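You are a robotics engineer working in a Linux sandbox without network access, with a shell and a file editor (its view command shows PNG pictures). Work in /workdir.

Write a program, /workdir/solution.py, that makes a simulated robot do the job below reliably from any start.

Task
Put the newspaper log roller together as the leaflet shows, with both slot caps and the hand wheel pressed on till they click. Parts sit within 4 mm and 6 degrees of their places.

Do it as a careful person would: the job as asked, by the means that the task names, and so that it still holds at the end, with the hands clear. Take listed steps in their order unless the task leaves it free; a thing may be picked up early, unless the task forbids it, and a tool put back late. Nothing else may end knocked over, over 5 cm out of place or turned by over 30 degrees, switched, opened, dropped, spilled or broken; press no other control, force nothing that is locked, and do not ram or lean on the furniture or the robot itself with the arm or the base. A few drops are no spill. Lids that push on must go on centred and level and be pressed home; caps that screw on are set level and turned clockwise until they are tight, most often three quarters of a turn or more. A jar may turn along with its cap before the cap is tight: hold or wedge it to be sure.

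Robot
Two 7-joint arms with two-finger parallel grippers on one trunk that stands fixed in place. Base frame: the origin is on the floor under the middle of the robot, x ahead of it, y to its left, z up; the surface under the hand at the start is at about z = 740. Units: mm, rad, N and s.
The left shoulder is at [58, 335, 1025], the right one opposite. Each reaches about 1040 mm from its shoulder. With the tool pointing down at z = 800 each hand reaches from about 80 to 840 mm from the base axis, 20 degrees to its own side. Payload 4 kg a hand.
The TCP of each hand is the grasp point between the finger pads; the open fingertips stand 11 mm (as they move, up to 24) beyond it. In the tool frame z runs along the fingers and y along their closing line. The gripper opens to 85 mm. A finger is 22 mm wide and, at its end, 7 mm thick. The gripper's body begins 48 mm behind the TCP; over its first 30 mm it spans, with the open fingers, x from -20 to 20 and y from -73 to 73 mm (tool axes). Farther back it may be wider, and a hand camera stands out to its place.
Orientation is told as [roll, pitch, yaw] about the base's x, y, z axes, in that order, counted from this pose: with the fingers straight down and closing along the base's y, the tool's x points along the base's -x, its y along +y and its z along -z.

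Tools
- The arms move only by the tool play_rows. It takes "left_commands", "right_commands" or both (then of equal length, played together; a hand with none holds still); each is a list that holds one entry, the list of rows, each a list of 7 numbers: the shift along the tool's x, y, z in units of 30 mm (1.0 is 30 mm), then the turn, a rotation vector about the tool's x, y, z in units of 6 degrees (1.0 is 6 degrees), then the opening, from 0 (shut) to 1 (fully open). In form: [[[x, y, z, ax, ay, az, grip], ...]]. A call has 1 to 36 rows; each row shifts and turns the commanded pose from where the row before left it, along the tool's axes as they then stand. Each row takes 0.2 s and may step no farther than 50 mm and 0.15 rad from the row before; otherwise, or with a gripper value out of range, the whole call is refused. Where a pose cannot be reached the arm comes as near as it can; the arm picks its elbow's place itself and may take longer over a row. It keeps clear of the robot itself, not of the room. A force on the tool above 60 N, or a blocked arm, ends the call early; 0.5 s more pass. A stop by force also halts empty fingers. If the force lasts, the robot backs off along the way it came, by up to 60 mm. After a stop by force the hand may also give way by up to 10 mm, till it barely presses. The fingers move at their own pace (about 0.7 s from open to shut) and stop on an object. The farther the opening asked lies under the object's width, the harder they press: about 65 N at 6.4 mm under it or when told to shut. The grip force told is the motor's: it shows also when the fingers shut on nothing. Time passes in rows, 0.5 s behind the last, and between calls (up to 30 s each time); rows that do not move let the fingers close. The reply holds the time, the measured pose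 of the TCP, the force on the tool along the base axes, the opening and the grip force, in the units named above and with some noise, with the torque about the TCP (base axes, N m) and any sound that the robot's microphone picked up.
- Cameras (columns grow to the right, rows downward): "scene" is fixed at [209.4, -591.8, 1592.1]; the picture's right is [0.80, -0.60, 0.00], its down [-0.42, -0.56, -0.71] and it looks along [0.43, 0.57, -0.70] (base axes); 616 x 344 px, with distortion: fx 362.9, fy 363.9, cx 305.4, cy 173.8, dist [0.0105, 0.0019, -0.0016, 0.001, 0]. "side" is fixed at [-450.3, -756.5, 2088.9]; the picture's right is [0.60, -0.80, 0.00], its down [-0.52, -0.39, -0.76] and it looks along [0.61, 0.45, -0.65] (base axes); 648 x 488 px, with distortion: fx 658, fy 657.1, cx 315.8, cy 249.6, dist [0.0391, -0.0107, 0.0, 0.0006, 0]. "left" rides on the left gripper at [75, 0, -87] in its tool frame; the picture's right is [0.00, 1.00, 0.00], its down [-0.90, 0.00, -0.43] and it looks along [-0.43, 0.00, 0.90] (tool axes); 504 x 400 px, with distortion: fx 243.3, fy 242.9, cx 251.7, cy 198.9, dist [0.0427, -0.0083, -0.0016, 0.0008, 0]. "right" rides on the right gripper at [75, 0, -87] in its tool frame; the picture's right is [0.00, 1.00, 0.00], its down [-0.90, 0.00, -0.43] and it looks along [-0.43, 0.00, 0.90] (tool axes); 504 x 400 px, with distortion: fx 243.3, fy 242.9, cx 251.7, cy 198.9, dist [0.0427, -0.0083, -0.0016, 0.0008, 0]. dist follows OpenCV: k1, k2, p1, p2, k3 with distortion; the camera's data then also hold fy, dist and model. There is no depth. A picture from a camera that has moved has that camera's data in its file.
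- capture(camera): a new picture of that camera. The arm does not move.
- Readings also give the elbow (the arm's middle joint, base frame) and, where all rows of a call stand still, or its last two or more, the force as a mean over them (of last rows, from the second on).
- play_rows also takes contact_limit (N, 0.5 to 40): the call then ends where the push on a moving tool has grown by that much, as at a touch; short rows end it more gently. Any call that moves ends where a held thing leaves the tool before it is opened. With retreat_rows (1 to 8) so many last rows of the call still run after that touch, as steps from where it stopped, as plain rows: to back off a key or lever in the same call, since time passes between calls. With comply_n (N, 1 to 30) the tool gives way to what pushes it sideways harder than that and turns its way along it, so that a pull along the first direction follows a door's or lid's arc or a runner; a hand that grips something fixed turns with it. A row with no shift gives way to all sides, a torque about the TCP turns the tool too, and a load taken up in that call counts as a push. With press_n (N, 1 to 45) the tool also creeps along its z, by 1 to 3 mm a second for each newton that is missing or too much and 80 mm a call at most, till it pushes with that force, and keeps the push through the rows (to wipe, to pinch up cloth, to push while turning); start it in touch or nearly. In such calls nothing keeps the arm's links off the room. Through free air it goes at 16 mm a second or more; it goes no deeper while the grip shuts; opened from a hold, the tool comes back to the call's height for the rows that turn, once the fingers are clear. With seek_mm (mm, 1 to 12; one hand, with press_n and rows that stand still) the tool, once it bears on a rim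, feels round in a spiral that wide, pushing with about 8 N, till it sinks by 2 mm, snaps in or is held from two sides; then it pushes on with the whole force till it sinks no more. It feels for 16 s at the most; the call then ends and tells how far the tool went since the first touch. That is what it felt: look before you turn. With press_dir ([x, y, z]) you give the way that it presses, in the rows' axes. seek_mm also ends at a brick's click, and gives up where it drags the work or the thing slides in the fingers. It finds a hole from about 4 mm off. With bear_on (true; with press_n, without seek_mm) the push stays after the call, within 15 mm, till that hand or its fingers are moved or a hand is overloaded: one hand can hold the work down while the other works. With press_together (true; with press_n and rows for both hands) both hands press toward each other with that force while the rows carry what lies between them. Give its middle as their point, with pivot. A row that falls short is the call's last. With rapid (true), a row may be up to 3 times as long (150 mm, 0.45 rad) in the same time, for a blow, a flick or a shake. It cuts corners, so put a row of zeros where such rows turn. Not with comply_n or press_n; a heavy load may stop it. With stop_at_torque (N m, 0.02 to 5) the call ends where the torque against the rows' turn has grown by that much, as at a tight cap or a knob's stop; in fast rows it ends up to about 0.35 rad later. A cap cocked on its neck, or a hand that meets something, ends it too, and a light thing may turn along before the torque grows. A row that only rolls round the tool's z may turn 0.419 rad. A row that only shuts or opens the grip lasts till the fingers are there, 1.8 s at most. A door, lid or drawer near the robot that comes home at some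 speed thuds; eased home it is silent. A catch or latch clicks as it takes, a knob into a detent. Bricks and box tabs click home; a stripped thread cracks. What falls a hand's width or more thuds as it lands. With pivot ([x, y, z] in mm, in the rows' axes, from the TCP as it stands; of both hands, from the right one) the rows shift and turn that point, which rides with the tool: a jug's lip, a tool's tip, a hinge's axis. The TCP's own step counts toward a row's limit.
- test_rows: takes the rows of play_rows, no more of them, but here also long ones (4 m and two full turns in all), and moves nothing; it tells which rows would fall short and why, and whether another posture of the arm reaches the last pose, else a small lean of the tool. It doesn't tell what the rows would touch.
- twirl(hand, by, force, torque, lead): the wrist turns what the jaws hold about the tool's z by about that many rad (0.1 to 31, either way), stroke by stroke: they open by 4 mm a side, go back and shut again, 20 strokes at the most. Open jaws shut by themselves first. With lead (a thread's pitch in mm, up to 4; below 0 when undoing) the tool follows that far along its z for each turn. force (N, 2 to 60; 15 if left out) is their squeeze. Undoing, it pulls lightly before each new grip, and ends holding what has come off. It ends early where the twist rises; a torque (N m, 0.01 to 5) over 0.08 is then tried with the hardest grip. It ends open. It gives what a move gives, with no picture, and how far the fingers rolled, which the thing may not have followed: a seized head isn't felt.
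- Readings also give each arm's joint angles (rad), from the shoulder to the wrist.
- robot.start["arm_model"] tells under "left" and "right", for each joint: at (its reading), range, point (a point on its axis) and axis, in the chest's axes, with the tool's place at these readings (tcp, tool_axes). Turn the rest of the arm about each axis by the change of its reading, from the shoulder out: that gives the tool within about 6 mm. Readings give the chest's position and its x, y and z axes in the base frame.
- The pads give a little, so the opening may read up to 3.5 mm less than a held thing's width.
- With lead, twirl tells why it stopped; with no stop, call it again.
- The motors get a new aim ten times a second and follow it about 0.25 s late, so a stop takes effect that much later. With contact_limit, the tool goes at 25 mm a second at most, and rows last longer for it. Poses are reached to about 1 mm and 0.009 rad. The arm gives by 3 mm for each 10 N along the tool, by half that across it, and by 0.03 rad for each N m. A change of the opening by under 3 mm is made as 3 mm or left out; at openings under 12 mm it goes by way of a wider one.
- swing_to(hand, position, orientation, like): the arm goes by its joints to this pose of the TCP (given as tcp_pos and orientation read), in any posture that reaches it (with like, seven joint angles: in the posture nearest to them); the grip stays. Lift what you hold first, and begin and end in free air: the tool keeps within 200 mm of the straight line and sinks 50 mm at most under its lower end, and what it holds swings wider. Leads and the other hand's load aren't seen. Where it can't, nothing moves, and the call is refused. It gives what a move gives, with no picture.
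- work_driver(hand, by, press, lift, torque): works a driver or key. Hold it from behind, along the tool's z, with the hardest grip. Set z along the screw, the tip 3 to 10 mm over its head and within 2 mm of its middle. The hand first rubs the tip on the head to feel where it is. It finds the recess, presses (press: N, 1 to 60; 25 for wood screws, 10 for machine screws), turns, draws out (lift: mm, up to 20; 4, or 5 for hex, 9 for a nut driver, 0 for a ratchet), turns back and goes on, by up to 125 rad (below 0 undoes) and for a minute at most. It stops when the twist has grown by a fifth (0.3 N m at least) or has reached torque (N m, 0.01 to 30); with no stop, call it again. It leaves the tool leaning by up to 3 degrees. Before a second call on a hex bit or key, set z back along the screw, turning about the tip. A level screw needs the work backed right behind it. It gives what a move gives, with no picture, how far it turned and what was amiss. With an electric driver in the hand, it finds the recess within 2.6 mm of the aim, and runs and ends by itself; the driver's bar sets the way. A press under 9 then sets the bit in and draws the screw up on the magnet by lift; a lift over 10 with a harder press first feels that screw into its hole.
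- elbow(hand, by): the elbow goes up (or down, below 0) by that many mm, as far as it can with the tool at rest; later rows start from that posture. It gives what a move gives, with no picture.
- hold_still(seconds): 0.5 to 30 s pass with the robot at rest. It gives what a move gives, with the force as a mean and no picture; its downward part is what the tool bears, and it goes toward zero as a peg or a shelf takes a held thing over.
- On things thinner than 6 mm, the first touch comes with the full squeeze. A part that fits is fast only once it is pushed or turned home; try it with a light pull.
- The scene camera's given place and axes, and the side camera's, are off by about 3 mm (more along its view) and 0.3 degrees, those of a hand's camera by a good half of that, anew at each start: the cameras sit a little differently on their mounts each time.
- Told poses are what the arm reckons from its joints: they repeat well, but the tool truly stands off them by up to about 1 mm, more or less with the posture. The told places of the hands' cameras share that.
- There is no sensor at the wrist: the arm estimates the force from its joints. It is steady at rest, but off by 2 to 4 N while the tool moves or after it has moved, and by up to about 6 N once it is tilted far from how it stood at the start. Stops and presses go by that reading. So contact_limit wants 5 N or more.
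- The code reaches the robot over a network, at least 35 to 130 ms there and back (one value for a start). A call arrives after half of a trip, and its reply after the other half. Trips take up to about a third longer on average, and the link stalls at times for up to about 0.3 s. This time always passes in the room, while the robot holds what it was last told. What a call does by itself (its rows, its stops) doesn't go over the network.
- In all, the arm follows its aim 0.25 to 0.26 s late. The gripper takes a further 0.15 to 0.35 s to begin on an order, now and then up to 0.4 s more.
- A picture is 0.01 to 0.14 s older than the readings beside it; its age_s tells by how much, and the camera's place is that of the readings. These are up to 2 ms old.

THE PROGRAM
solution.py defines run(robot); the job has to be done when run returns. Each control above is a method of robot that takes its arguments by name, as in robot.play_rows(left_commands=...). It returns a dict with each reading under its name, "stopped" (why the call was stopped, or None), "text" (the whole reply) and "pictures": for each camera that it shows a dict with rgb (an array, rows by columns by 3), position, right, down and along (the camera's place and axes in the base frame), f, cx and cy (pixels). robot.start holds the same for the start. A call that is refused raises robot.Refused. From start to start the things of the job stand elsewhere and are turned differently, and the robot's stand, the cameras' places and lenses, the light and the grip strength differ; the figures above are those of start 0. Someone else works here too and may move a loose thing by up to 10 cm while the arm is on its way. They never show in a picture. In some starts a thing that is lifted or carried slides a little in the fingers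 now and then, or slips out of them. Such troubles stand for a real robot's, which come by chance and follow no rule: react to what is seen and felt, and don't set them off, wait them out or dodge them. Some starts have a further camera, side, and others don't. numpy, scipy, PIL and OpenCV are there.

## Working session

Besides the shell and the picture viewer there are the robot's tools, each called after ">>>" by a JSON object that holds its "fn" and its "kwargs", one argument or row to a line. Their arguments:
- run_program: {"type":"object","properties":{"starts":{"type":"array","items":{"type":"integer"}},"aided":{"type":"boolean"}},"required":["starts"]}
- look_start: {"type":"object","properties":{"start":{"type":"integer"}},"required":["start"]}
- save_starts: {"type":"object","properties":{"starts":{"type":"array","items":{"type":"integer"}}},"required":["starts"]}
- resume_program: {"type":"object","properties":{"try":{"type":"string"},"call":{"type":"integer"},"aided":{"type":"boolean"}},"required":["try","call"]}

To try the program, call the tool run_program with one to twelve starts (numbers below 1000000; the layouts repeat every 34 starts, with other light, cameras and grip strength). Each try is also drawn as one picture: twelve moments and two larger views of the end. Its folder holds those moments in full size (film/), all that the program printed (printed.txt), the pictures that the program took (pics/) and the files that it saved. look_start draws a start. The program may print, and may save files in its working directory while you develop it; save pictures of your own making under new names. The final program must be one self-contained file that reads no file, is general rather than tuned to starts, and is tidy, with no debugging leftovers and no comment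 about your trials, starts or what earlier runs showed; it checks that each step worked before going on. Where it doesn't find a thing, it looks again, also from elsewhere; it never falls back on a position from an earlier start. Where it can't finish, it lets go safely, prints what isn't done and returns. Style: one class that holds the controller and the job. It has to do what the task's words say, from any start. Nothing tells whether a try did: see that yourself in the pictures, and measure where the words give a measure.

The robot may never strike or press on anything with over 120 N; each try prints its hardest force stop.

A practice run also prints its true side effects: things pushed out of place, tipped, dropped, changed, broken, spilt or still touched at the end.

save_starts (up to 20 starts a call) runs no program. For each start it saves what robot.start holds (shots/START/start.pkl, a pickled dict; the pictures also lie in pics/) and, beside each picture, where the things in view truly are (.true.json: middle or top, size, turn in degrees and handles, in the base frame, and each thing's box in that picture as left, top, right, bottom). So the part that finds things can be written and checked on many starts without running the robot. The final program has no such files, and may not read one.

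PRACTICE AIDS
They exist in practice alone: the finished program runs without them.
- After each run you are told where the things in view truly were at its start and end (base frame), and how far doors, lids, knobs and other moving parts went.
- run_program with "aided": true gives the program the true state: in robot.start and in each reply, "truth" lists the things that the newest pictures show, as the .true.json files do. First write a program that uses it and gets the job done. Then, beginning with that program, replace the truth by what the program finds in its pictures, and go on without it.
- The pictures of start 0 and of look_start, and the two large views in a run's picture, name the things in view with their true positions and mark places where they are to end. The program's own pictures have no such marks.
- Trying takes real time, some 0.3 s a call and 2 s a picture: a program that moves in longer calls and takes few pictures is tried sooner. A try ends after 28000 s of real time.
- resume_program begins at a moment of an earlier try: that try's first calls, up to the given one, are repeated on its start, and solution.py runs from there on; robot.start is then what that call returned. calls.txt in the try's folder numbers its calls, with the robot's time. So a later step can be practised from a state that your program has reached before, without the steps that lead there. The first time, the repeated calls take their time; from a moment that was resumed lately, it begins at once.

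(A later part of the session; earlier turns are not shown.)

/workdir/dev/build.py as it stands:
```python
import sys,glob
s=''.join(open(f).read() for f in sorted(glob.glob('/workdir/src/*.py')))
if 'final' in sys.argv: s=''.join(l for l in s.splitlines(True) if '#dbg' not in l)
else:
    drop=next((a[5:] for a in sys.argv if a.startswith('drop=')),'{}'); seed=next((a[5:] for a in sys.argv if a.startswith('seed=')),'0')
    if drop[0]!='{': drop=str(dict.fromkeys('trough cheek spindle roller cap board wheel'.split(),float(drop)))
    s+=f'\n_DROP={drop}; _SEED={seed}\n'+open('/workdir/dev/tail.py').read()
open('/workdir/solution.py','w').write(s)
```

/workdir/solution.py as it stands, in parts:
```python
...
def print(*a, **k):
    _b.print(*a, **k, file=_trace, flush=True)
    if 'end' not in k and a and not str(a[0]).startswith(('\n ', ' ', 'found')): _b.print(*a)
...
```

>>> {"fn": "run_program", "kwargs": {
  "starts": [264,265,266,267,268,269,270,271],
  "aided": true
}}

```text
start 264: the program ran to its end; ended at 1414 s after 664 calls; force stops 0; side effects: none; picture: runs/056_start264/film.png
truly, at the start (base frame, mm): side cheek middle [651.0, 413.0, 808.0], turned -114.0 degrees; side cheek middle [630.0, 366.0, 808.0], turned -114.0 degrees; water trough middle [761.0, 155.0, 754.0], turned 95.0 degrees; feed board middle [504.0, 392.0, 746.0], turned -86.0 degrees; winding spindle middle [643.0, -197.0, 759.0], turned -93.0 degrees; pressure roller middle [627.0, -252.0, 764.0], turned -93.0 degrees; slot cap middle [552.0, 266.0, 748.0], turned 82.0 degrees; slot cap middle [627.0, 195.0, 748.0], turned 141.0 degrees; hand wheel middle [707.0, -346.0, 772.0], turned 8.0 degrees; cheek holder middle [641.0, 390.0, 753.0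], turned -114.0 degrees; shaft rest middle [629.0, -224.0, 752.0], turned -93.0 degrees
truly, at the end (base frame, mm): side cheek middle [640.0, 112.0, 818.0], turned -90.0 degrees; side cheek middle [640.0, -112.0, 818.0], turned -90.0 degrees; water trough middle [640.0, 1.0, 772.0], turned 90.0 degrees; feed board middle [580.0, 1.0, 809.0], turned 90.0 degrees; winding spindle middle [640.0, -14.0, 820.0], turned -180.0 degrees; pressure roller middle [640.0, 0.0, 846.0], turned 0.0 degrees; slot cap middle [640.0, 113.0, 876.0], turned 90.0 degrees; slot cap middle [640.0, -112.0, 876.0], turned 90.0 degrees; hand wheel middle [640.0, -151.0, 820.0], turned 0.0 degrees; cheek holder middle [641.0, 390.0, 753.0], turned -114.0 degrees
the side cheek has left the fingers; looking again
the winding spindle has left the fingers; looking again
the slot cap has left the fingers; looking again
the slot cap has left the fingers; looking again
the slot cap is no longer where it was; looking again
the feed board has left the fingers; looking again
the feed board has left the fingers; looking again
The log roller is put together.
cpu 210.5 calls 665 pictures 194 MB 323

start 265: the program ran to its end; ended at 1116 s after 576 calls; force stops 0; side effects: none; picture: runs/056_start265/film.png
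truly, at the start (base frame, mm): side cheek middle [728.0, 512.0, 808.0], turned -86.0 degrees; side cheek middle [732.0, 460.0, 808.0], turned -86.0 degrees; water trough middle [623.0, 334.0, 754.0], turned -24.0 degrees; feed board middle [512.0, 598.0, 746.0], turned 27.0 degrees; winding spindle middle [710.0, -124.0, 759.0], turned -83.0 degrees; pressure roller middle [704.0, -181.0, 764.0], turned -83.0 degrees; slot cap middle [559.0, 508.0, 748.0], turned -75.0 degrees; slot cap middle [903.0, 540.0, 748.0], turned -47.0 degrees; hand wheel middle [578.0, -289.0, 772.0], turned -25.0 degrees
truly, at the end (base frame, mm): side cheek middle [690.0, 212.0, 818.0], turned 90.0 degrees; side cheek middle [690.0, -12.0, 818.0], turned -90.0 degrees; water trough middle [690.0, 100.0, 772.0], turned -90.0 degrees; feed board middle [630.0, 100.0, 809.0], turned -90.0 degrees; winding spindle middle [690.0, 87.0, 820.0], turned 180.0 degrees; pressure roller middle [689.0, 99.0, 846.0], turned 0.0 degrees; slot cap middle [690.0, -12.0, 876.0], turned -90.0 degrees; slot cap middle [690.0, 212.0, 876.0], turned -90.0 degrees; hand wheel middle [689.0, -50.0, 820.0], turned 0.0 degrees
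the water trough has left the fingers; looking again
the side cheek has left the fingers; looking again
the side cheek has left the fingers; looking again
the feed board has left the fingers; looking again
the hand wheel has left the fingers; looking again
The log roller is put together.
cpu 136.3 calls 577 pictures 159 MB 327

start 266: the program ran to its end; ended at 828 s after 421 calls; force stops 0; side effects: none; picture: runs/056_start266/film.png
truly, at the start (base frame, mm): side cheek middle [638.0, 251.0, 808.0], turned -87.0 degrees; side cheek middle [642.0, 199.0, 808.0], turned -87.0 degrees; water trough middle [519.0, 80.0, 754.0], turned 35.0 degrees; feed board middle [497.0, 386.0, 746.0], turned -13.0 degrees; winding spindle middle [661.0, -322.0, 759.0], turned -96.0 degrees; pressure roller middle [643.0, -377.0, 764.0], turned -96.0 degrees; slot cap middle [529.0, 275.0, 748.0], turned 132.0 degrees; slot cap middle [913.0, 128.0, 748.0], turned 149.0 degrees; hand wheel middle [730.0, -470.0, 772.0], turned 26.0 degrees; cheek holder middle [640.0, 225.0, 753.0], turned -87.0 degrees; shaft rest middle [646.0, -349.0, 752.0], turned -96.0 degrees
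truly, at the end (base frame, mm): side cheek middle [690.0, 12.0, 818.0], turned -90.0 degrees; side cheek middle [690.0, -212.0, 818.0], turned -90.0 degrees; water trough middle [690.0, -100.0, 772.0], turned 90.0 degrees; feed board middle [630.0, -100.0, 809.0], turned -90.0 degrees; winding spindle middle [689.0, -114.0, 820.0], turned 180.0 degrees; pressure roller middle [690.0, -101.0, 846.0], turned 0.0 degrees; slot cap middle [690.0, -212.0, 876.0], turned 90.0 degrees; slot cap middle [690.0, 13.0, 876.0], turned 90.0 degrees; hand wheel middle [689.0, -251.0, 820.0], turned 0.0 degrees
the water trough has left the fingers; looking again
the side cheek has left the fingers; looking again
the pressure roller has left the fingers; looking again
The log roller is put together.
cpu 102.5 calls 422 pictures 114 MB 310

start 267: the program ran to its end; ended at 1389 s after 674 calls; force stops 0; side effects: none; picture: runs/056_start267/film.png
truly, at the start (base frame, mm): side cheek middle [662.0, 418.0, 808.0], turned -79.0 degrees; side cheek middle [672.0, 367.0, 808.0], turned -79.0 degrees; water trough middle [511.0, 196.0, 754.0], turned 18.0 degrees; feed board middle [735.0, 200.0, 746.0], turned -35.0 degrees; winding spindle middle [621.0, -190.0, 759.0], turned -90.0 degrees; pressure roller middle [608.0, -246.0, 764.0], turned -90.0 degrees; slot cap middle [802.0, 321.0, 748.0], turned -42.0 degrees; slot cap middle [528.0, 384.0, 748.0], turned -158.0 degrees; hand wheel middle [689.0, -357.0, 772.0], turned 37.0 degrees; shaft rest middle [608.0, -218.0, 752.0], turned -90.0 degrees; wheel rest middle [693.0, -362.0, 749.0], turned -53.0 degrees
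truly, at the end (base frame, mm): side cheek middle [640.0, 112.0, 818.0], turned 90.0 degrees; side cheek middle [640.0, -112.0, 818.0], turned -90.0 degrees; water trough middle [640.0, 1.0, 772.0], turned -90.0 degrees; feed board middle [580.0, 1.0, 809.0], turned -90.0 degrees; winding spindle middle [640.0, -14.0, 820.0], turned -180.0 degrees; pressure roller middle [640.0, 0.0, 846.0], turned 0.0 degrees; slot cap middle [640.0, -112.0, 876.0], turned -90.0 degrees; slot cap middle [640.0, 112.0, 876.0], turned -90.0 degrees; hand wheel middle [641.0, -151.0, 820.0], turned 0.0 degrees
the water trough is no longer where it was; looking again
the water trough has left the fingers; looking again
the side cheek has left the fingers; looking again
the side cheek has left the fingers; looking again
the side cheek has left the fingers; looking again
the winding spindle has left the fingers; looking again
the pressure roller has left the fingers; looking again
the feed board has left the fingers; looking again
The log roller is put together.
cpu 248.7 calls 675 pictures 202 MB 299

start 268: the program ran to its end; ended at 1097 s after 560 calls; force stops 0; side effects: none; picture: runs/056_start268/film.png
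truly, at the start (base frame, mm): side cheek middle [686.0, 456.0, 808.0], turned -87.0 degrees; side cheek middle [689.0, 404.0, 808.0], turned -87.0 degrees; water trough middle [453.0, 204.0, 754.0], turned -103.0 degrees; feed board middle [519.0, 448.0, 746.0], turned 165.0 degrees; winding spindle middle [633.0, -140.0, 759.0], turned -90.0 degrees; pressure roller middle [620.0, -196.0, 764.0], turned -90.0 degrees; slot cap middle [414.0, 545.0, 748.0], turned 46.0 degrees; slot cap middle [687.0, 297.0, 748.0], turned -18.0 degrees; hand wheel middle [679.0, -303.0, 772.0], turned -21.0 degrees; shaft rest middle [620.0, -168.0, 752.0], turned -90.0 degrees; cheek holder middle [688.0, 430.0, 753.0], turned -87.0 degrees
truly, at the end (base frame, mm): side cheek middle [640.0, 162.0, 818.0], turned -90.0 degrees; side cheek middle [640.0, -62.0, 818.0], turned -90.0 degrees; water trough middle [641.0, 51.0, 772.0], turned -90.0 degrees; feed board middle [580.0, 50.0, 809.0], turned 90.0 degrees; winding spindle middle [640.0, 36.0, 820.0], turned -180.0 degrees; pressure roller middle [640.0, 50.0, 846.0], turned 0.0 degrees; slot cap middle [640.0, 163.0, 876.0], turned 90.0 degrees; slot cap middle [640.0, -62.0, 876.0], turned 90.0 degrees; hand wheel middle [640.0, -101.0, 820.0], turned 0.0 degrees; cheek holder middle [688.0, 430.0, 753.0], turned -87.0 degrees
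the side cheek has left the fingers; looking again
the side cheek has left the fingers; looking again
the slot cap has left the fingers; looking again
the slot cap has left the fingers; looking again
the feed board has left the fingers; looking again
the hand wheel has left the fingers; looking again
The log roller is put together.
cpu 106.5 calls 561 pictures 161 MB 279

start 269: the program ran to its end; ended at 880 s after 455 calls; force stops 0; side effects: none; picture: runs/056_start269/film.png
truly, at the start (base frame, mm): side cheek middle [697.0, 387.0, 808.0], turned -73.0 degrees; side cheek middle [712.0, 337.0, 808.0], turned -73.0 degrees; water trough middle [604.0, 172.0, 754.0], turned -141.0 degrees; feed board middle [444.0, 446.0, 746.0], turned 83.0 degrees; winding spindle middle [597.0, -233.0, 759.0], turned -120.0 degrees; pressure roller middle [557.0, -275.0, 764.0], turned -120.0 degrees; slot cap middle [572.0, -43.0, 748.0], turned 171.0 degrees; slot cap middle [812.0, 404.0, 748.0], turned -127.0 degrees; hand wheel middle [592.0, -428.0, 772.0], turned 14.0 degrees; shaft rest middle [571.0, -251.0, 752.0], turned -120.0 degrees
truly, at the end (base frame, mm): side cheek middle [690.0, 62.0, 818.0], turned -90.0 degrees; side cheek middle [690.0, -162.0, 818.0], turned -90.0 degrees; water trough middle [690.0, -50.0, 772.0], turned -90.0 degrees; feed board middle [630.0, -50.0, 809.0], turned -90.0 degrees; winding spindle middle [690.0, -64.0, 820.0], turned 180.0 degrees; pressure roller middle [689.0, -50.0, 846.0], turned 0.0 degrees; slot cap middle [690.0, -162.0, 876.0], turned 90.0 degrees; slot cap middle [690.0, 62.0, 876.0], turned -90.0 degrees; hand wheel middle [689.0, -201.0, 820.0], turned 0.0 degrees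; wheel rest middle [594.0, -435.0, 749.0], turned -76.0 degrees
the side cheek has left the fingers; looking again
the side cheek has left the fingers; looking again
the feed board has left the fingers; looking again
The log roller is put together.
cpu 119.8 calls 456 pictures 121 MB 331

start 270: the program ran to its end; ended at 1152 s after 558 calls; force stops 0; side effects: none; picture: runs/056_start270/film.png
truly, at the start (base frame, mm): side cheek middle [712.0, 441.0, 808.0], turned -100.0 degrees; side cheek middle [703.0, 390.0, 808.0], turned -100.0 degrees; water trough middle [562.0, 206.0, 754.0], turned -3.0 degrees; feed board middle [724.0, 315.0, 746.0], turned -3.0 degrees; winding spindle middle [623.0, -209.0, 759.0], turned -107.0 degrees; pressure roller middle [594.0, -258.0, 764.0], turned -107.0 degrees; slot cap middle [728.0, 172.0, 748.0], turned -175.0 degrees; slot cap middle [579.0, 362.0, 748.0], turned -55.0 degrees; hand wheel middle [663.0, -383.0, 772.0], turned 27.0 degrees; shaft rest middle [602.0, -232.0, 752.0], turned -107.0 degrees; cheek holder middle [708.0, 416.0, 753.0], turned -100.0 degrees
truly, at the end (base frame, mm): side cheek middle [640.0, 112.0, 818.0], turned -90.0 degrees; side cheek middle [640.0, -112.0, 818.0], turned -90.0 degrees; water trough middle [639.0, 0.0, 772.0], turned -90.0 degrees; feed board middle [580.0, 1.0, 809.0], turned -90.0 degrees; winding spindle middle [639.0, -13.0, 820.0], turned -180.0 degrees; pressure roller middle [639.0, -1.0, 846.0], turned 0.0 degrees; slot cap middle [640.0, -112.0, 876.0], turned -90.0 degrees; slot cap middle [640.0, 112.0, 876.0], turned -90.0 degrees; hand wheel middle [639.0, -150.0, 820.0], turned -180.0 degrees
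the water trough has left the fingers; looking again
the water trough has left the fingers; looking again
the side cheek has left the fingers; looking again
the slot cap has left the fingers; looking again
the feed board has left the fingers; looking again
the hand wheel has left the fingers; looking again
The log roller is put together.
cpu 181.9 calls 559 pictures 165 MB 325

start 271: the program ran to its end; ended at 1019 s after 512 calls; force stops 0; side effects: none; picture: runs/056_start271/film.png
truly, at the start (base frame, mm): side cheek middle [727.0, 367.0, 808.0], turned -58.0 degrees; side cheek middle [755.0, 323.0, 808.0], turned -58.0 degrees; water trough middle [746.0, 13.0, 754.0], turned -85.0 degrees; feed board middle [510.0, 246.0, 746.0], turned -18.0 degrees; winding spindle middle [635.0, -215.0, 759.0], turned -96.0 degrees; pressure roller middle [617.0, -269.0, 764.0], turned -96.0 degrees; slot cap middle [443.0, -22.0, 748.0], turned 176.0 degrees; slot cap middle [482.0, 375.0, 748.0], turned 127.0 degrees; hand wheel middle [662.0, -397.0, 772.0], turned 1.0 degrees; shaft rest middle [620.0, -241.0, 752.0], turned -96.0 degrees; wheel rest middle [662.0, -404.0, 749.0], turned -89.0 degrees
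truly, at the end (base frame, mm): side cheek middle [640.0, 112.0, 818.0], turned -90.0 degrees; side cheek middle [640.0, -112.0, 818.0], turned -90.0 degrees; water trough middle [640.0, 0.0, 772.0], turned -90.0 degrees; feed board middle [580.0, 0.0, 809.0], turned -90.0 degrees; winding spindle middle [640.0, -13.0, 820.0], turned -180.0 degrees; pressure roller middle [640.0, -1.0, 846.0], turned 0.0 degrees; slot cap middle [640.0, -112.0, 876.0], turned 90.0 degrees; slot cap middle [640.0, 112.0, 876.0], turned 90.0 degrees; hand wheel middle [640.0, -150.0, 820.0], turned 0.0 degrees; wheel rest middle [661.0, -404.0, 749.0], turned -89.0 degrees
the water trough has left the fingers; looking again
the side cheek has left the fingers; looking again
the pressure roller has left the fingers; looking again
the slot cap has left the fingers; looking again
the feed board has left the fingers; looking again
The log roller is put together.
cpu 157.6 calls 513 pictures 150 MB 338
```

```bash
cd /workdir; python3 dev/build.py final; python3 -c "import solution" && wc -l solution.py; awk 'length>120' solution.py; grep -n "print(\|dbg\|open(\|truth\|import " solution.py; echo; grep -n "#" solution.py; python3 - <<'EOF'
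import ast,re,collections
s=open('/workdir/solution.py').read(); t=ast.parse(s)
words=collections.Counter(re.findall(r'[A-Za-z_]\w*',s))
for n in ast.walk(t):
    if isinstance(n,(ast.FunctionDef,ast.ClassDef)) and words[n.name]<2: print('unused def',n.name)
for n in t.body:
    if isinstance(n,ast.Assign):
        for x in ast.walk(n):
            if isinstance(x,ast.Name) and isinstance(x.ctx,ast.Store) and words[x.id]<2: print('unused',x.id)
for f in ast.walk(t):
    if isinstance(f,ast.FunctionDef):
        st={x.id for x in ast.walk(f) if isinstance(x,ast.Name) and isinstance(x.ctx,ast.Store)}|{a.arg for a in f.args.args}
        ld={x.id for x in ast.walk(f) if isinstance(x,ast.Name) and isinstance(x.ctx,ast.Load)}
        if st-ld-{'_','self'}: print(f.name,st-ld-{'_','self'})
EOF
```

```text
1821 solution.py
9:from contextlib import suppress
10:from functools import lru_cache
11:from itertools import cycle, product
12:from types import SimpleNamespace as Data
14:import cv2
15:import numpy as np
16:from numpy.linalg import inv, norm
17:from scipy.spatial import ConvexHull
18:from scipy.spatial.transform import Rotation
1788:                print(f'{trouble}; looking again')
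1813:            print('The log roller is put together.' if self.trough_seated else 'Not done: reseating the water trough.')
1816:            print(f'Stopped: {trouble}. Not done: {", ".join(left or ["setting the cheeks upright"])}.')

26:# Poses and solids
151:# The things of the job, each in the axes that it has on the finished machine:
152:# x away from the robot, y along the shafts to the left, z up.
259:# A board that is held by its faces is set down aslant, and then falls flat.
304:# The gripper, in the tool's axes
350:# Seeing
469:    # Blur shifts an edge toward its darker side.
977:# Reaching and holding
1245:# The controller and the job
1247:# Where each hand's camera looks over the table: its place, its yaw and its outward tilt in degrees.
1253:# Where the camera looks at the trough from, in the machine's axes, and its outward tilt in degrees.
1255:# Where a part is aimed across its way in, one attempt after the other.
1275:    # Moving
1386:    # Looking
1501:    # Picking and placing
unused def __init__
```

```bash
cd /workdir; sed -n '1,/^def fitted/p' src/c_vision.py
```

```text
# Seeing

FAINT, LIKELY, SURE, PLAIN = 0.18, 0.3, 0.45, 0.6
FLIPS = [SAME] + [turned(axis, 180) for axis in range(3)]


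def colours_of(image):
    """The picture scaled to the table's white, and a mask for each colour of the things."""
    logs = np.log(image + 5)
    tint, light = logs[..., 0] - logs[..., 1], image.mean(2)
    cast = np.median(tint[light > np.percentile(light, 85)])
    plain = (light > 0.7 * np.percentile(light, 90)) & (np.abs(tint - cast) < 0.05)
    image = image / np.median(image[plain], axis=0)
    logs = np.log(image + 0.02)
    red, yellow, light = logs[..., 0] - logs[..., 1], logs[..., 1] - logs[..., 2], image.mean(2)
    grey = (np.abs(red) < 0.09) & (np.abs(yellow) < 0.16)
    table = np.float32(grey & (light > 0.55))
    around = cv2.blur(light * table, (31, 31)) / (cv2.blur(table, (31, 31)) + 1e-3)
    return image * 200, dict(
        blue=(yellow < -0.14) & (red < -0.06),
        green=(red < -0.09) & (yellow > 0.08),
        yellow=(red > 0.05) & (yellow > 0.45) & (yellow > 2.4 * red),
        wood=(red > 0.09) & (yellow > 0.2) & (yellow < 0.7),
        dark=(light < 0.5) & (np.abs(red) < 0.13) & (np.abs(yellow) < 0.2),
        brass=(red > 0.06) & (yellow > 0.2) & (yellow > 2.1 * red),
        steel=grey & (light > 0.3),
        shine=grey & (light > 0.3) & (np.abs(light - around) > 0.1),
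        print=light < 0.6,
        white=grey & (light > 0.8))


def view_of(picture, hand, tool, opening, mount):
    """A hand camera's picture with all that is needed to measure in it."""
    T = np.eye(4)
    T[:3] = np.column_stack([picture[key] for key in ('right', 'down', 'along', 'position')])
    T[:3, :3] = Rotation.from_matrix(T[:3, :3]).as_matrix()
    image, colours = colours_of(cv2.GaussianBlur(picture['rgb'].astype(np.float32), (0, 0), 0.7))
    nearness = {name: cv2.dilate(np.uint8(30 + 70 * mask), np.ones((5, 5))) for name, mask in colours.items()}
    return Data(T=T @ mount, image=image, colours=colours, nearness=nearness, size=np.array(image.shape[1::-1]),
                focus=np.array([picture['f'], picture.get('fy', picture['f'])]),
                centre=np.array([picture['cx'], picture['cy']]), lens=picture.get('dist', np.zeros(5)),
                hand=hand, opening=opening, gripper=Data(shape=gripper_shape(round(opening)), T=tool))


def project(view, points):
    local = (points - view.T[:3, 3]) @ view.T[:3, :3]
    x, y = np.clip(local[:, :2] / np.maximum(local[:, 2:], 1e-3), -1.6, 1.6).T
    k1, k2, p1, p2, k3 = view.lens
    r2 = x * x + y * y
    scale = 1 + r2 * (k1 + r2 * (k2 + r2 * k3))
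    return np.c_[x * scale + 2 * p1 * x * y + p2 * (r2 + 2 * x * x),
                 y * scale + 2 * p2 * x * y + p1 * (r2 + 2 * y * y)] * view.focus + view.centre


def sample(image, pixels):
    return cv2.remap(image, pixels.astype(np.float32), None, cv2.INTER_LINEAR, borderMode=cv2.BORDER_REPLICATE)


def rays(view, pixels):
    bent = (np.asarray(pixels) - view.centre) / view.focus
    local = np.c_[bent / (1 + view.lens[0] * (bent * bent).sum(1, keepdims=True)), np.ones(len(bent))]
    return local @ view.T[:3, :3].T / norm(local, axis=1, keepdims=True)


def on_level(view, pixel, z):
    """Where the ray of this pixel meets the level z."""
    ray = rays(view, [pixel])[0]
    return view.T[:3, 3] + ray * (z - view.T[2, 3]) / min(ray[2], -0.05)


def in_sight(view, points, others):
    """The indices of the points that lie in the picture, with none of these things before them."""
    pixels = project(view, points)
    index = np.flatnonzero(((pixels > 3) & (pixels < view.size - 4)).all(1))
    if not len(index):
        return index
    eye, middle = view.T[:3, 3], points[index].mean(0)
    spread, way = norm(points[index] - middle, axis=1).max(), middle - eye
    near = [view.gripper] if view.gripper else []
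    for thing in others:
        offset = carry(thing.T, thing.shape.centre) - eye
        if norm(offset - way * np.clip(offset @ way / (way @ way), 0, 1)) < spread + thing.shape.radius:
            near.append(thing)
    return index[~hidden(walls_of(near), points[index], eye, 0.8)] if near else index


def edges_in_sight(view, thing, others, outline_only=False):
    """The edge samples that the camera should see: points, directions and weights."""
    model = thing.shape
    eye = carry(inv(thing.T), view.T[:3, 3])
    first, second = (((eye - model.points) * normal).sum(1) > 0 for normal in model.normals)
    index = np.flatnonzero(np.where(model.smooth | outline_only, first ^ second, first | second))
    index = index[in_sight(view, carry(thing.T, model.points[index]), [t for t in others if t is not thing])]
    index = index[~hidden(model.walls, model.points[index], eye, -0.02)]
    return carry(thing.T, model.points[index]), model.along[index] @ thing.T[:3, :3].T, model.weight[index]


def across_edges(view, colour, points, along, reach):
    """The picture on a line across each edge sample, and how likely each step of it is an edge of this colour."""
    pixels = project(view, points)
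    tangent = project(view, points + 0.2 * along) - pixels
    tangent /= norm(tangent, axis=1, keepdims=True) + 1e-9
    normal = tangent[:, ::-1] * [1, -1]
    steps = np.arange(-reach - 1, reach + 1.01, 0.5)
    line = pixels[:, None] + steps[:, None] * normal[:, None]
    profile = sum(sample(view.image, line + side * tangent[:, None]) for side in (-1.2, 0, 1.2)) / 3
    slope = norm(profile[:, 2:] - profile[:, :-2], axis=2)
    peaks = (slope[:, 1:-1] >= slope[:, :-2]) & (slope[:, 1:-1] > slope[:, 2:])
    return Data(pixels=pixels, normal=normal, steps=steps[2:-2], profile=profile, slope=slope,
                likely=peaks * sample(view.nearness[colour], line[:, 2:-2]) / 100)


def find_edges(view, colour, points, along, reach):
    """For each edge sample: its pixel and normal, the offset to the nearest clear edge, and its strength."""
    line, rows = across_edges(view, colour, points, along, reach), np.arange(len(points))
    merit = line.likely * np.minimum(line.slope[:, 1:-1], 25) * np.exp(-0.5 * (line.steps / (0.6 * reach)) ** 2)
    best = merit.argmax(1)
    before, top, after = (line.slope[rows, best + k] for k in range(3))
    offset = line.steps[best] + 0.25 * (before - after) / np.minimum(before - 2 * top + after, -1e-6)
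    # Blur shifts an edge toward its darker side.
    ends = [line.profile[rows, np.clip(best + k, 0, len(line.steps) + 3)].mean(1) + 1 for k in (-2, 6)]
    offset += 0.3 * np.log(ends[1] / ends[0])
    return line.pixels, line.normal, offset * (merit.max(1) > 0), np.minimum(top, 12.5) * line.likely[rows, best]


def freedom(members, frame, mm, degrees):
    """Lets these things or views move together, by about so much along and round a frame's axes.

    Without a frame each moves in its own axes.
    """
    return Data(members=[(m, SAME if frame is None else inv(m.T) @ frame) for m in members], moved=np.zeros(6),
                sigma=np.r_[np.broadcast_to(mm, 3), np.radians(np.broadcast_to(degrees, 3))] + 1e-6)


def lying(thing, mm=20, degrees=15):
    """The freedom of a thing that lies on the table, or else anyhow."""
    if not thing.way:
        return freedom([thing], None, np.minimum(mm, 10), min(degrees, 8))
    upright = np.abs(thing.way.T[2, :3]).round()
    return freedom([thing], None, mm * (1 - upright), degrees * upright)


def leverage(view, thing, points, normal, free):
    """By how many pixels each edge sample moves along its normal with each of this freedom's six motions."""
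    pixels, rows = project(view, points), np.zeros((len(points), 6))
    slope = np.column_stack([((project(view, points + step) - pixels) * normal).sum(1) / 0.01
                             for step in 0.01 * np.eye(3)])
    for member, local in free.members:
        if member is thing or member is view:
            frame = member.T @ local
            effect = np.c_[slope @ frame[:3, :3], np.cross(points - frame[:3, 3], slope) @ frame[:3, :3]]
            rows += effect if member is thing else -effect
    return rows


def displace(free, change):
    free.moved += change
    for member, local in free.members:
        member.T = member.T @ local @ pose(change[:3], change[3:]) @ inv(local)


def fit(pairs, freedoms, others, doubt):
    """Moves things and views, off by up to doubt mm, till each pair of a view and a thing agrees in its edges."""
    sigma = np.concatenate([f.sigma for f in freedoms])
    for span in np.geomspace(doubt, 0.7, 3 + int(2 * np.log(doubt))):
        matrix, vector = np.diag(1 / sigma ** 2), -np.concatenate([f.moved for f in freedoms]) / sigma ** 2
        for view, thing in pairs:
            points, along, weight = edges_in_sight(view, thing, others)
            if len(points) < 3:
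                continue
            reach = max(1.5, span * view.focus[0] / norm(points.mean(0) - view.T[:3, 3]))
            _, normal, offset, strength = find_edges(view, thing.kind.colour, points, along, reach)
            weight = weight * np.clip((strength - 2.5) / 10, 0, 1) / (1 + (offset / (0.3 * reach)) ** 2) ** 2
            rows = np.hstack([leverage(view, thing, points, normal, free) for free in freedoms])
            matrix += rows.T @ (rows * weight[:, None])
            vector += rows.T @ (weight * offset)
        for free, change in zip(freedoms, np.linalg.solve(matrix, vector).reshape(-1, 6)):
            displace(free, change)


def locate(pairs, free, others):
    """Fits things whose edges may be mistaken for their neighbours, starting from the best of thousands of moves."""
    lines = []
    for view, thing in pairs:
        points, along, weight = edges_in_sight(view, thing, others)
        if len(points) >= 3:
            line = across_edges(view, thing.kind.colour, points, along, 30)
            clear = weight[:, None] * line.likely * np.clip((line.slope[:, 1:-1] - 2.5) / 10, 0, 1)
            clear = np.max([np.roll(clear, k, axis=1) * (1 - abs(k) / 4) for k in range(-3, 4)], axis=0)
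            lines.append((clear, 2 * leverage(view, thing, points, line.normal, free) * free.sigma))

    def ranked(moves):
        merit = -(moves ** 2).sum(1)
        for clear, lever in lines:
            columns = np.clip(np.rint(moves @ lever.T + clear.shape[1] // 2), 0, clear.shape[1] - 1).astype(int)
            merit += clear[np.arange(len(clear)), columns].sum(1)
        return moves[np.argsort(-merit)]

    rng = np.random.default_rng(0)
    moves = rng.normal(0, 1.2, (1500, 6))
    for _ in range(6):
        moves = np.repeat(ranked(moves)[:15], 30, axis=0)
        moves += rng.normal(0, 1.5, moves.shape) * rng.random((len(moves), 1)) * (rng.random(moves.shape) < 0.3)
    displace(free, ranked(moves)[0] * free.sigma)
    fit(pairs, [free], others, 1.2)


def coloured(view, colour, points, others):
    """For those of the points that are in sight: whether the picture has this colour there."""
    columns, rows = project(view, points[in_sight(view, points, others)]).round().astype(int).T
    return view.colours[colour][rows, columns]


def collar_share(T, views, others, default):
    """The share of the views of the spindle's long end that show its brass collar on the grey journal."""
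    shown = [(coloured(view, 'steel', carry(T, JOURNAL), others), coloured(view, 'brass', carry(T, COLLAR), others))
             for view in views]
    found = [grey.mean() > 0.3 and brass.any() for grey, brass in shown if len(grey) > 1 and len(brass) > 13]
    return min(1.3 * np.mean(found), 1) if found else default


def evidence(thing, views, others):
    """How much of the thing these views show, and the shares of its colour and outline found there."""
    others = [t for t in others if t is not thing]
    colour, outline, found = [], np.zeros(3), np.zeros(3)
    for view in views:
        shown = coloured(view, thing.kind.colour, carry(thing.T, thing.shape.core), others)
        if len(shown) < 5:
            continue
        colour += list(shown)
        points, along, weight = edges_in_sight(view, thing, others, outline_only=True)
        if len(points):
            slack = max(1, 0.7 * view.focus[0] / norm(points.mean(0) - view.T[:3, 3]))
            _, _, offset, strength = find_edges(view, thing.kind.colour, points, along, 2.5 * slack)
            direction = np.abs(along @ thing.T[:3, :3]).argmax(1)
            outline += np.bincount(direction, weight, 3)
            found += np.bincount(direction, weight * np.clip((strength - 2.5) / 4, 0, 1)
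                                 * np.clip(2 - np.abs(offset) / slack, 0, 1), 3)
    share = sum(colour) / max(len(colour), 1)
    if thing.kind is SPINDLE:
        share *= 0.4 + 0.6 * collar_share(thing.T, views, others, 0.8)
        share *= 1 - 0.5 * collar_share(thing.T @ HALF_TURN[1], views, others, 0)
    edges = (found / np.sqrt(outline + 1)).sum() / max((outline / np.sqrt(outline + 1)).sum(), 1)
    return Data(seen=len(colour) / len(thing.shape.core), colour=share, edges=edges, score=share * edges)


def silhouette(view, solids, T, origin=(0, 0), size=None):
    canvas = np.zeros(tuple(view.size if size is None else size)[::-1], np.uint8)
    for solid in solids:
        corners = ((project(view, carry(T, solid)) - origin) * 16).astype(np.int32)
        cv2.fillConvexPoly(canvas, cv2.convexHull(corners), 1, cv2.LINE_8, 4)
    return canvas


def patches_of(view, kind):
    """Where the table shows the colour by which this kind of thing stands out."""
    mask = view.colours['shine' if kind is SPINDLE else kind.colour]
    white = cv2.findNonZero(cv2.erode(view.colours['white'].astype(np.uint8), np.ones((7, 7))))
    if white is None:
        return mask
    return mask & (cv2.fillConvexPoly(np.zeros(mask.shape, np.uint8), cv2.convexHull(white), 1) > 0)


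def colour_map(view, kind, others):
    """+1 where the picture has this kind's colour, -1 where not, and 0 where a known thing is."""
    known = silhouette(view, view.gripper.shape.solids, view.gripper.T)
    for thing in others:
        known |= silhouette(view, thing.shape.solids, thing.T)
    return (2 * patches_of(view, kind).astype(np.float32) - 1) * (cv2.dilate(known, np.ones((5, 5))) == 0)


def template(view, model, T):
    """Weights that add up to 1 on a colour map that shows the model alone, and their top left pixel."""
    pixels = project(view, carry(T, np.vstack(model.body)))
    origin = np.floor(pixels.min(0)).astype(int) - 5
    inside = silhouette(view, model.body, T, origin, np.ceil(pixels.max(0)).astype(int) + 6 - origin)
    border = cv2.dilate(inside, np.ones((9, 9), np.uint8)) - inside
    return (0.65 * inside / max(inside.sum(), 1) - 0.35 * border / max(border.sum(), 1)).astype(np.float32), origin


def guesses(kind, lies, view, others):
    """Rough poses in which a thing of this kind, in one of these lies, would explain a patch of its colour."""
    signs = colour_map(view, kind, others)
    patches = cv2.morphologyEx((signs > 0).astype(np.uint8), cv2.MORPH_OPEN, np.ones((3, 3)))
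    _, _, stats, middles = cv2.connectedComponentsWithStats(cv2.dilate(patches, np.ones((3, 3))))
    margin = 400
    signs = np.pad(signs, margin)
    step = np.clip(30 * np.median(kind.shape.extent) / kind.shape.extent.max(), 4, 12)
    both_ways = any(apart(twin, HALF_TURN[1])[1] < 1 for twin in kind.twins)
    result = []
    for (*_, width, height, area), middle in zip(stats[1:], middles[1:]):
        for way in lies:
            spot = on_level(view, middle, TABLE + carry(way.T, kind.shape.centre)[2])
            if not all(low < c < high for c, (low, high) in zip(spot, TABLE_AREA)):
                continue
            for yaw in np.arange(0, 180 if both_ways and abs(way.T[2, 2]) > 0.5 else 360, step):
                T = turned(2, yaw) @ way.T
                T[:3, 3] = spot - T[:3, :3] @ kind.shape.centre
                weights, origin = template(view, kind.shape, T)
                if area < 0.15 * (weights > 0).sum() or max(weights.shape) > margin:
                    break
                slack = np.minimum(np.abs([width, height] - np.array(weights.shape[::-1])) // 2 + 12, 100)
                x, y = np.maximum(origin - slack + margin, 0)
                window = signs[y:y + weights.shape[0] + 2 * slack[1], x:x + weights.shape[1] + 2 * slack[0]]
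                _, score, _, at = cv2.minMaxLoc(cv2.matchTemplate(window, weights, cv2.TM_CCORR))
                if score > 0.3:
                    pixel = project(view, spot[None])[0] + np.add(at, (x, y)) - margin - origin
                    T[:3, 3] += on_level(view, pixel, spot[2]) - spot
                    result.append(thing_at(kind, T, way, score))
    return result


def mismatch(kind, A, B):
    """The distance and the least angle between two poses of a thing, counting its look-alike attitudes."""
    relative = A[:3, :3].T @ B[:3, :3]
    best = max(np.trace(relative @ twin[:3, :3]) for twin in kind.twins)
    return norm(A[:3, 3] - B[:3, 3]), np.degrees(np.arccos(np.clip((best - 1) / 2, -1, 1)))


def in_place(part, T, slack=3.3):
    return np.less(mismatch(part.kind, part.T, T), (slack, 5)).all()


def fitted(guess, views, others):
```

```bash
cd /workdir; cp solution.py /tmp/final_3.py; cp -r src /tmp/src_v20; md5sum solution.py
```

```text
19db2cae4e8d3154bf4de949e2086bfc  solution.py
```

>>> {"fn": "run_program", "kwargs": {
  "starts": [1020,1021,1022,1023,1024,1025,1026,1027,1028,1029],
  "aided": false
}}

```text
start 1020: the program ran to its end; ended at 462 s after 261 calls; force stops 0; side effects: none; picture: runs/057_start1020/film.png
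truly, at the start (base frame, mm): side cheek middle [817.0, 378.0, 808.0], turned -101.0 degrees; side cheek middle [807.0, 327.0, 808.0], turned -101.0 degrees; water trough middle [556.0, 241.0, 754.0], turned -3.0 degrees; feed board middle [442.0, 436.0, 746.0], turned -74.0 degrees; winding spindle middle [538.0, -191.0, 759.0], turned -101.0 degrees; pressure roller middle [514.0, -244.0, 764.0], turned -101.0 degrees; slot cap middle [689.0, 221.0, 748.0], turned 75.0 degrees; slot cap middle [429.0, 72.0, 748.0], turned -61.0 degrees; hand wheel middle [735.0, -398.0, 772.0], turned -11.0 degrees; shaft rest middle [520.0, -216.0, 752.0], turned -101.0 degrees
truly, at the end (base frame, mm): side cheek middle [640.0, 112.0, 818.0], turned -90.0 degrees; side cheek middle [640.0, -112.0, 818.0], turned -90.0 degrees; water trough middle [640.0, 0.0, 772.0], turned -90.0 degrees; feed board middle [580.0, 0.0, 809.0], turned -90.0 degrees; winding spindle middle [640.0, -14.0, 820.0], turned 180.0 degrees; pressure roller middle [640.0, -1.0, 846.0], turned 0.0 degrees; slot cap middle [640.0, 113.0, 876.0], turned 90.0 degrees; slot cap middle [640.0, -112.0, 876.0], turned -90.0 degrees; hand wheel middle [639.0, -151.0, 820.0], turned 0.0 degrees
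The log roller is put together.

start 1021: the program ran to its end; ended at 507 s after 278 calls; force stops 0; side effects: none; picture: runs/057_start1021/film.png
truly, at the start (base frame, mm): side cheek middle [741.0, 420.0, 808.0], turned -104.0 degrees; side cheek middle [729.0, 370.0, 808.0], turned -104.0 degrees; water trough middle [453.0, 7.0, 754.0], turned 52.0 degrees; feed board middle [806.0, 248.0, 746.0], turned 175.0 degrees; winding spindle middle [552.0, -231.0, 759.0], turned -92.0 degrees; pressure roller middle [537.0, -286.0, 764.0], turned -92.0 degrees; slot cap middle [483.0, 204.0, 748.0], turned -160.0 degrees; slot cap middle [505.0, 328.0, 748.0], turned -169.0 degrees; hand wheel middle [655.0, -387.0, 772.0], turned -29.0 degrees; shaft rest middle [538.0, -258.0, 752.0], turned -92.0 degrees; cheek holder middle [735.0, 395.0, 753.0], turned -104.0 degrees
truly, at the end (base frame, mm): side cheek middle [640.0, 112.0, 818.0], turned -90.0 degrees; side cheek middle [640.0, -112.0, 818.0], turned -90.0 degrees; water trough middle [640.0, 0.0, 772.0], turned 90.0 degrees; feed board middle [580.0, 0.0, 809.0], turned 90.0 degrees; winding spindle middle [640.0, -14.0, 820.0], turned -180.0 degrees; pressure roller middle [639.0, 0.0, 846.0], turned 0.0 degrees; slot cap middle [640.0, -112.0, 876.0], turned 90.0 degrees; slot cap middle [640.0, 113.0, 876.0], turned -90.0 degrees; hand wheel middle [640.0, -151.0, 820.0], turned 0.0 degrees; wheel rest middle [653.0, -393.0, 749.0], turned -119.0 degrees
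The log roller is put together.

start 1022: the program ran to its end; ended at 824 s after 413 calls; force stops 0; side effects: none; picture: runs/057_start1022/film.png
truly, at the start (base frame, mm): side cheek middle [786.0, 300.0, 808.0], turned -122.0 degrees; side cheek middle [758.0, 256.0, 808.0], turned -122.0 degrees; water trough middle [414.0, -5.0, 754.0], turned 116.0 degrees; feed board middle [386.0, 271.0, 746.0], turned 93.0 degrees; winding spindle middle [663.0, -295.0, 759.0], turned -85.0 degrees; pressure roller middle [655.0, -352.0, 764.0], turned -85.0 degrees; slot cap middle [693.0, 111.0, 748.0], turned -171.0 degrees; slot cap middle [518.0, 313.0, 748.0], turned -165.0 degrees; hand wheel middle [685.0, -514.0, 772.0], turned -33.0 degrees; shaft rest middle [653.0, -324.0, 752.0], turned -85.0 degrees
truly, at the end (base frame, mm): side cheek middle [640.0, 12.0, 818.0], turned -90.0 degrees; side cheek middle [640.0, -212.0, 818.0], turned -90.0 degrees; water trough middle [640.0, -100.0, 772.0], turned 90.0 degrees; feed board middle [580.0, -100.0, 809.0], turned 90.0 degrees; winding spindle middle [640.0, -113.0, 820.0], turned 180.0 degrees; pressure roller middle [640.0, -100.0, 846.0], turned 0.0 degrees; slot cap middle [640.0, -212.0, 876.0], turned 90.0 degrees; slot cap middle [640.0, 13.0, 876.0], turned -90.0 degrees; hand wheel middle [640.0, -250.0, 820.0], turned 0.0 degrees; wheel rest middle [681.0, -520.0, 749.0], turned -123.0 degrees
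the water trough is no longer where it was; looking again
the slot cap does not sit right; looking again
the feed board has left the fingers; looking again
The log roller is put together.

start 1023: the program ran to its end; ended at 483 s after 260 calls; force stops 0; side effects: none; picture: runs/057_start1023/film.png
truly, at the start (base frame, mm): side cheek middle [719.0, 363.0, 808.0], turned -113.0 degrees; side cheek middle [699.0, 315.0, 808.0], turned -113.0 degrees; water trough middle [442.0, 239.0, 754.0], turned 60.0 degrees; feed board middle [572.0, 446.0, 746.0], turned 173.0 degrees; winding spindle middle [659.0, -178.0, 759.0], turned -99.0 degrees; pressure roller middle [637.0, -231.0, 764.0], turned -99.0 degrees; slot cap middle [782.0, 180.0, 748.0], turned 85.0 degrees; slot cap middle [763.0, 559.0, 748.0], turned -177.0 degrees; hand wheel middle [562.0, -330.0, 772.0], turned -27.0 degrees; wheel rest middle [558.0, -337.0, 749.0], turned -117.0 degrees; shaft rest middle [642.0, -203.0, 752.0], turned -99.0 degrees
truly, at the end (base frame, mm): side cheek middle [640.0, 162.0, 818.0], turned -90.0 degrees; side cheek middle [640.0, -62.0, 818.0], turned -90.0 degrees; water trough middle [639.0, 50.0, 772.0], turned 90.0 degrees; feed board middle [580.0, 50.0, 809.0], turned 90.0 degrees; winding spindle middle [639.0, 37.0, 820.0], turned -180.0 degrees; pressure roller middle [639.0, 49.0, 847.0], turned 0.0 degrees; slot cap middle [640.0, -62.0, 876.0], turned 90.0 degrees; slot cap middle [640.0, 162.0, 876.0], turned 90.0 degrees; hand wheel middle [639.0, -100.0, 820.0], turned 0.0 degrees; wheel rest middle [558.0, -336.0, 749.0], turned -117.0 degrees
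The log roller is put together.

start 1024: the program ran to its end; ended at 569 s after 303 calls; force stops 0; side effects: none; picture: runs/057_start1024/film.png
truly, at the start (base frame, mm): side cheek middle [692.0, 413.0, 808.0], turned -122.0 degrees; side cheek middle [664.0, 368.0, 808.0], turned -122.0 degrees; water trough middle [625.0, 208.0, 754.0], turned 6.0 degrees; feed board middle [756.0, 288.0, 746.0], turned 180.0 degrees; winding spindle middle [530.0, -198.0, 759.0], turned -104.0 degrees; pressure roller middle [504.0, -250.0, 764.0], turned -104.0 degrees; slot cap middle [793.0, 431.0, 748.0], turned 28.0 degrees; slot cap middle [498.0, 484.0, 748.0], turned 105.0 degrees; hand wheel middle [705.0, -406.0, 772.0], turned -17.0 degrees; shaft rest middle [510.0, -222.0, 752.0], turned -104.0 degrees; wheel rest middle [703.0, -412.0, 749.0], turned -107.0 degrees
truly, at the end (base frame, mm): side cheek middle [640.0, 112.0, 818.0], turned -90.0 degrees; side cheek middle [640.0, -112.0, 818.0], turned -90.0 degrees; water trough middle [640.0, 0.0, 772.0], turned -90.0 degrees; feed board middle [580.0, 0.0, 809.0], turned 90.0 degrees; winding spindle middle [640.0, -14.0, 820.0], turned 180.0 degrees; pressure roller middle [640.0, 0.0, 846.0], turned 0.0 degrees; slot cap middle [640.0, 112.0, 876.0], turned 90.0 degrees; slot cap middle [640.0, -112.0, 876.0], turned 90.0 degrees; hand wheel middle [640.0, -151.0, 820.0], turned 0.0 degrees
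the hand wheel has left the fingers; looking again
The log roller is put together.

start 1025: the program ran to its end; ended at 714 s after 384 calls; force stops 0; side effects: none; picture: runs/057_start1025/film.png
truly, at the start (base frame, mm): side cheek middle [666.0, 366.0, 808.0], turned -118.0 degrees; side cheek middle [642.0, 320.0, 808.0], turned -118.0 degrees; water trough middle [824.0, 113.0, 754.0], turned 95.0 degrees; feed board middle [543.0, 519.0, 746.0], turned -74.0 degrees; winding spindle middle [683.0, -166.0, 759.0], turned -104.0 degrees; pressure roller middle [656.0, -217.0, 764.0], turned -104.0 degrees; slot cap middle [775.0, 278.0, 748.0], turned 91.0 degrees; slot cap middle [482.0, 157.0, 748.0], turned -40.0 degrees; hand wheel middle [619.0, -325.0, 772.0], turned -24.0 degrees; cheek holder middle [654.0, 343.0, 753.0], turned -118.0 degrees; shaft rest middle [663.0, -190.0, 752.0], turned -104.0 degrees; wheel rest middle [616.0, -331.0, 749.0], turned -114.0 degrees
truly, at the end (base frame, mm): side cheek middle [690.0, 162.0, 818.0], turned -90.0 degrees; side cheek middle [690.0, -62.0, 818.0], turned -90.0 degrees; water trough middle [690.0, 50.0, 772.0], turned 90.0 degrees; feed board middle [630.0, 51.0, 809.0], turned 90.0 degrees; winding spindle middle [690.0, 36.0, 820.0], turned -180.0 degrees; pressure roller middle [690.0, 50.0, 846.0], turned 0.0 degrees; slot cap middle [690.0, 162.0, 876.0], turned 90.0 degrees; slot cap middle [690.0, -62.0, 876.0], turned -90.0 degrees; hand wheel middle [691.0, -101.0, 820.0], turned 0.0 degrees
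the slot cap is no longer where it was; looking again
the feed board has left the fingers; looking again
the hand wheel has left the fingers; looking again
The log roller is put together.

start 1026: the program ran to its end; ended at 467 s after 267 calls; force stops 0; side effects: none; picture: runs/057_start1026/film.png
truly, at the start (base frame, mm): side cheek middle [609.0, 444.0, 808.0], turned -88.0 degrees; side cheek middle [611.0, 392.0, 808.0], turned -88.0 degrees; water trough middle [682.0, 228.0, 754.0], turned 6.0 degrees; feed board middle [667.0, 300.0, 746.0], turned 0.0 degrees; winding spindle middle [606.0, -215.0, 759.0], turned -96.0 degrees; pressure roller middle [587.0, -269.0, 764.0], turned -96.0 degrees; slot cap middle [499.0, 257.0, 748.0], turned 9.0 degrees; slot cap middle [388.0, 382.0, 748.0], turned 122.0 degrees; hand wheel middle [678.0, -373.0, 772.0], turned 8.0 degrees; cheek holder middle [610.0, 418.0, 753.0], turned -88.0 degrees; shaft rest middle [590.0, -242.0, 752.0], turned -96.0 degrees
truly, at the end (base frame, mm): side cheek middle [640.0, 112.0, 818.0], turned -90.0 degrees; side cheek middle [640.0, -112.0, 818.0], turned -90.0 degrees; water trough middle [641.0, 0.0, 772.0], turned -90.0 degrees; feed board middle [580.0, 0.0, 809.0], turned -90.0 degrees; winding spindle middle [640.0, -14.0, 820.0], turned -180.0 degrees; pressure roller middle [640.0, 0.0, 846.0], turned 0.0 degrees; slot cap middle [640.0, -112.0, 876.0], turned -90.0 degrees; slot cap middle [640.0, 113.0, 876.0], turned 90.0 degrees; hand wheel middle [640.0, -151.0, 820.0], turned 0.0 degrees; cheek holder middle [610.0, 418.0, 753.0], turned -88.0 degrees
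The log roller is put together.

start 1027: the program ran to its end; ended at 504 s after 287 calls; force stops 0; side effects: none; picture: runs/057_start1027/film.png
truly, at the start (base frame, mm): side cheek middle [769.0, 529.0, 808.0], turned -102.0 degrees; side cheek middle [759.0, 478.0, 808.0], turned -102.0 degrees; water trough middle [553.0, 284.0, 754.0], turned -175.0 degrees; feed board middle [656.0, 392.0, 746.0], turned -6.0 degrees; winding spindle middle [549.0, -113.0, 759.0], turned -81.0 degrees; pressure roller middle [545.0, -170.0, 764.0], turned -81.0 degrees; slot cap middle [603.0, 487.0, 748.0], turned -134.0 degrees; slot cap middle [626.0, 608.0, 748.0], turned 111.0 degrees; hand wheel middle [529.0, -305.0, 772.0], turned 28.0 degrees; shaft rest middle [541.0, -143.0, 752.0], turned -81.0 degrees; cheek holder middle [764.0, 504.0, 753.0], turned -102.0 degrees; wheel rest middle [533.0, -311.0, 749.0], turned -62.0 degrees
truly, at the end (base frame, mm): side cheek middle [640.0, 213.0, 818.0], turned -90.0 degrees; side cheek middle [640.0, -12.0, 818.0], turned -90.0 degrees; water trough middle [640.0, 100.0, 772.0], turned 90.0 degrees; feed board middle [580.0, 100.0, 809.0], turned -90.0 degrees; winding spindle middle [640.0, 89.0, 820.0], turned -180.0 degrees; pressure roller middle [640.0, 99.0, 846.0], turned -180.0 degrees; slot cap middle [640.0, -12.0, 876.0], turned -90.0 degrees; slot cap middle [640.0, 213.0, 876.0], turned 90.0 degrees; hand wheel middle [640.0, -48.0, 820.0], turned 0.0 degrees; wheel rest middle [534.0, -310.0, 749.0], turned -61.0 degrees
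the slot cap is no longer where it was; looking again
The log roller is put together.

start 1028: the program ran to its end; ended at 468 s after 259 calls; force stops 0; side effects: none; picture: runs/057_start1028/film.png
truly, at the start (base frame, mm): side cheek middle [646.0, 525.0, 808.0], turned -86.0 degrees; side cheek middle [649.0, 473.0, 808.0], turned -86.0 degrees; water trough middle [458.0, 280.0, 754.0], turned -150.0 degrees; feed board middle [631.0, 389.0, 746.0], turned 0.0 degrees; winding spindle middle [656.0, -104.0, 759.0], turned -82.0 degrees; pressure roller middle [651.0, -162.0, 764.0], turned -82.0 degrees; slot cap middle [771.0, 318.0, 748.0], turned 19.0 degrees; slot cap middle [532.0, 530.0, 748.0], turned 81.0 degrees; hand wheel middle [551.0, -282.0, 772.0], turned -9.0 degrees; cheek holder middle [647.0, 499.0, 753.0], turned -86.0 degrees
truly, at the end (base frame, mm): side cheek middle [640.0, 212.0, 818.0], turned -90.0 degrees; side cheek middle [640.0, -12.0, 818.0], turned -90.0 degrees; water trough middle [640.0, 101.0, 772.0], turned 90.0 degrees; feed board middle [580.0, 100.0, 809.0], turned -90.0 degrees; winding spindle middle [640.0, 87.0, 820.0], turned -180.0 degrees; pressure roller middle [639.0, 99.0, 846.0], turned 0.0 degrees; slot cap middle [640.0, -12.0, 876.0], turned 90.0 degrees; slot cap middle [640.0, 212.0, 876.0], turned 90.0 degrees; hand wheel middle [640.0, -50.0, 820.0], turned 0.0 degrees; cheek holder middle [647.0, 499.0, 753.0], turned -86.0 degrees
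The log roller is put together.

start 1029: the program ran to its end; ended at 655 s after 336 calls; force stops 0; side effects: none; picture: runs/057_start1029/film.png
truly, at the start (base frame, mm): side cheek middle [691.0, 362.0, 808.0], turned -84.0 degrees; side cheek middle [696.0, 310.0, 808.0], turned -84.0 degrees; water trough middle [454.0, -69.0, 754.0], turned 70.0 degrees; feed board middle [355.0, 114.0, 746.0], turned 94.0 degrees; winding spindle middle [546.0, -327.0, 759.0], turned -96.0 degrees; pressure roller middle [528.0, -381.0, 764.0], turned -96.0 degrees; slot cap middle [465.0, 347.0, 748.0], turned 14.0 degrees; slot cap middle [697.0, 241.0, 748.0], turned -19.0 degrees; hand wheel middle [735.0, -419.0, 772.0], turned -4.0 degrees; cheek holder middle [694.0, 336.0, 753.0], turned -84.0 degrees; shaft rest middle [531.0, -353.0, 752.0], turned -96.0 degrees
truly, at the end (base frame, mm): side cheek middle [640.0, 12.0, 818.0], turned -90.0 degrees; side cheek middle [640.0, -212.0, 818.0], turned -90.0 degrees; water trough middle [640.0, -100.0, 772.0], turned 90.0 degrees; feed board middle [580.0, -100.0, 809.0], turned 90.0 degrees; winding spindle middle [640.0, -113.0, 820.0], turned -180.0 degrees; pressure roller middle [640.0, -99.0, 846.0], turned 0.0 degrees; slot cap middle [640.0, -212.0, 876.0], turned -90.0 degrees; slot cap middle [640.0, 13.0, 876.0], turned -90.0 degrees; hand wheel middle [640.0, -250.0, 820.0], turned 0.0 degrees; shaft rest middle [531.0, -353.0, 752.0], turned -96.0 degrees
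the side cheek is no longer where it was; looking again
the side cheek is no longer where it was; looking again
The log roller is put together.
```

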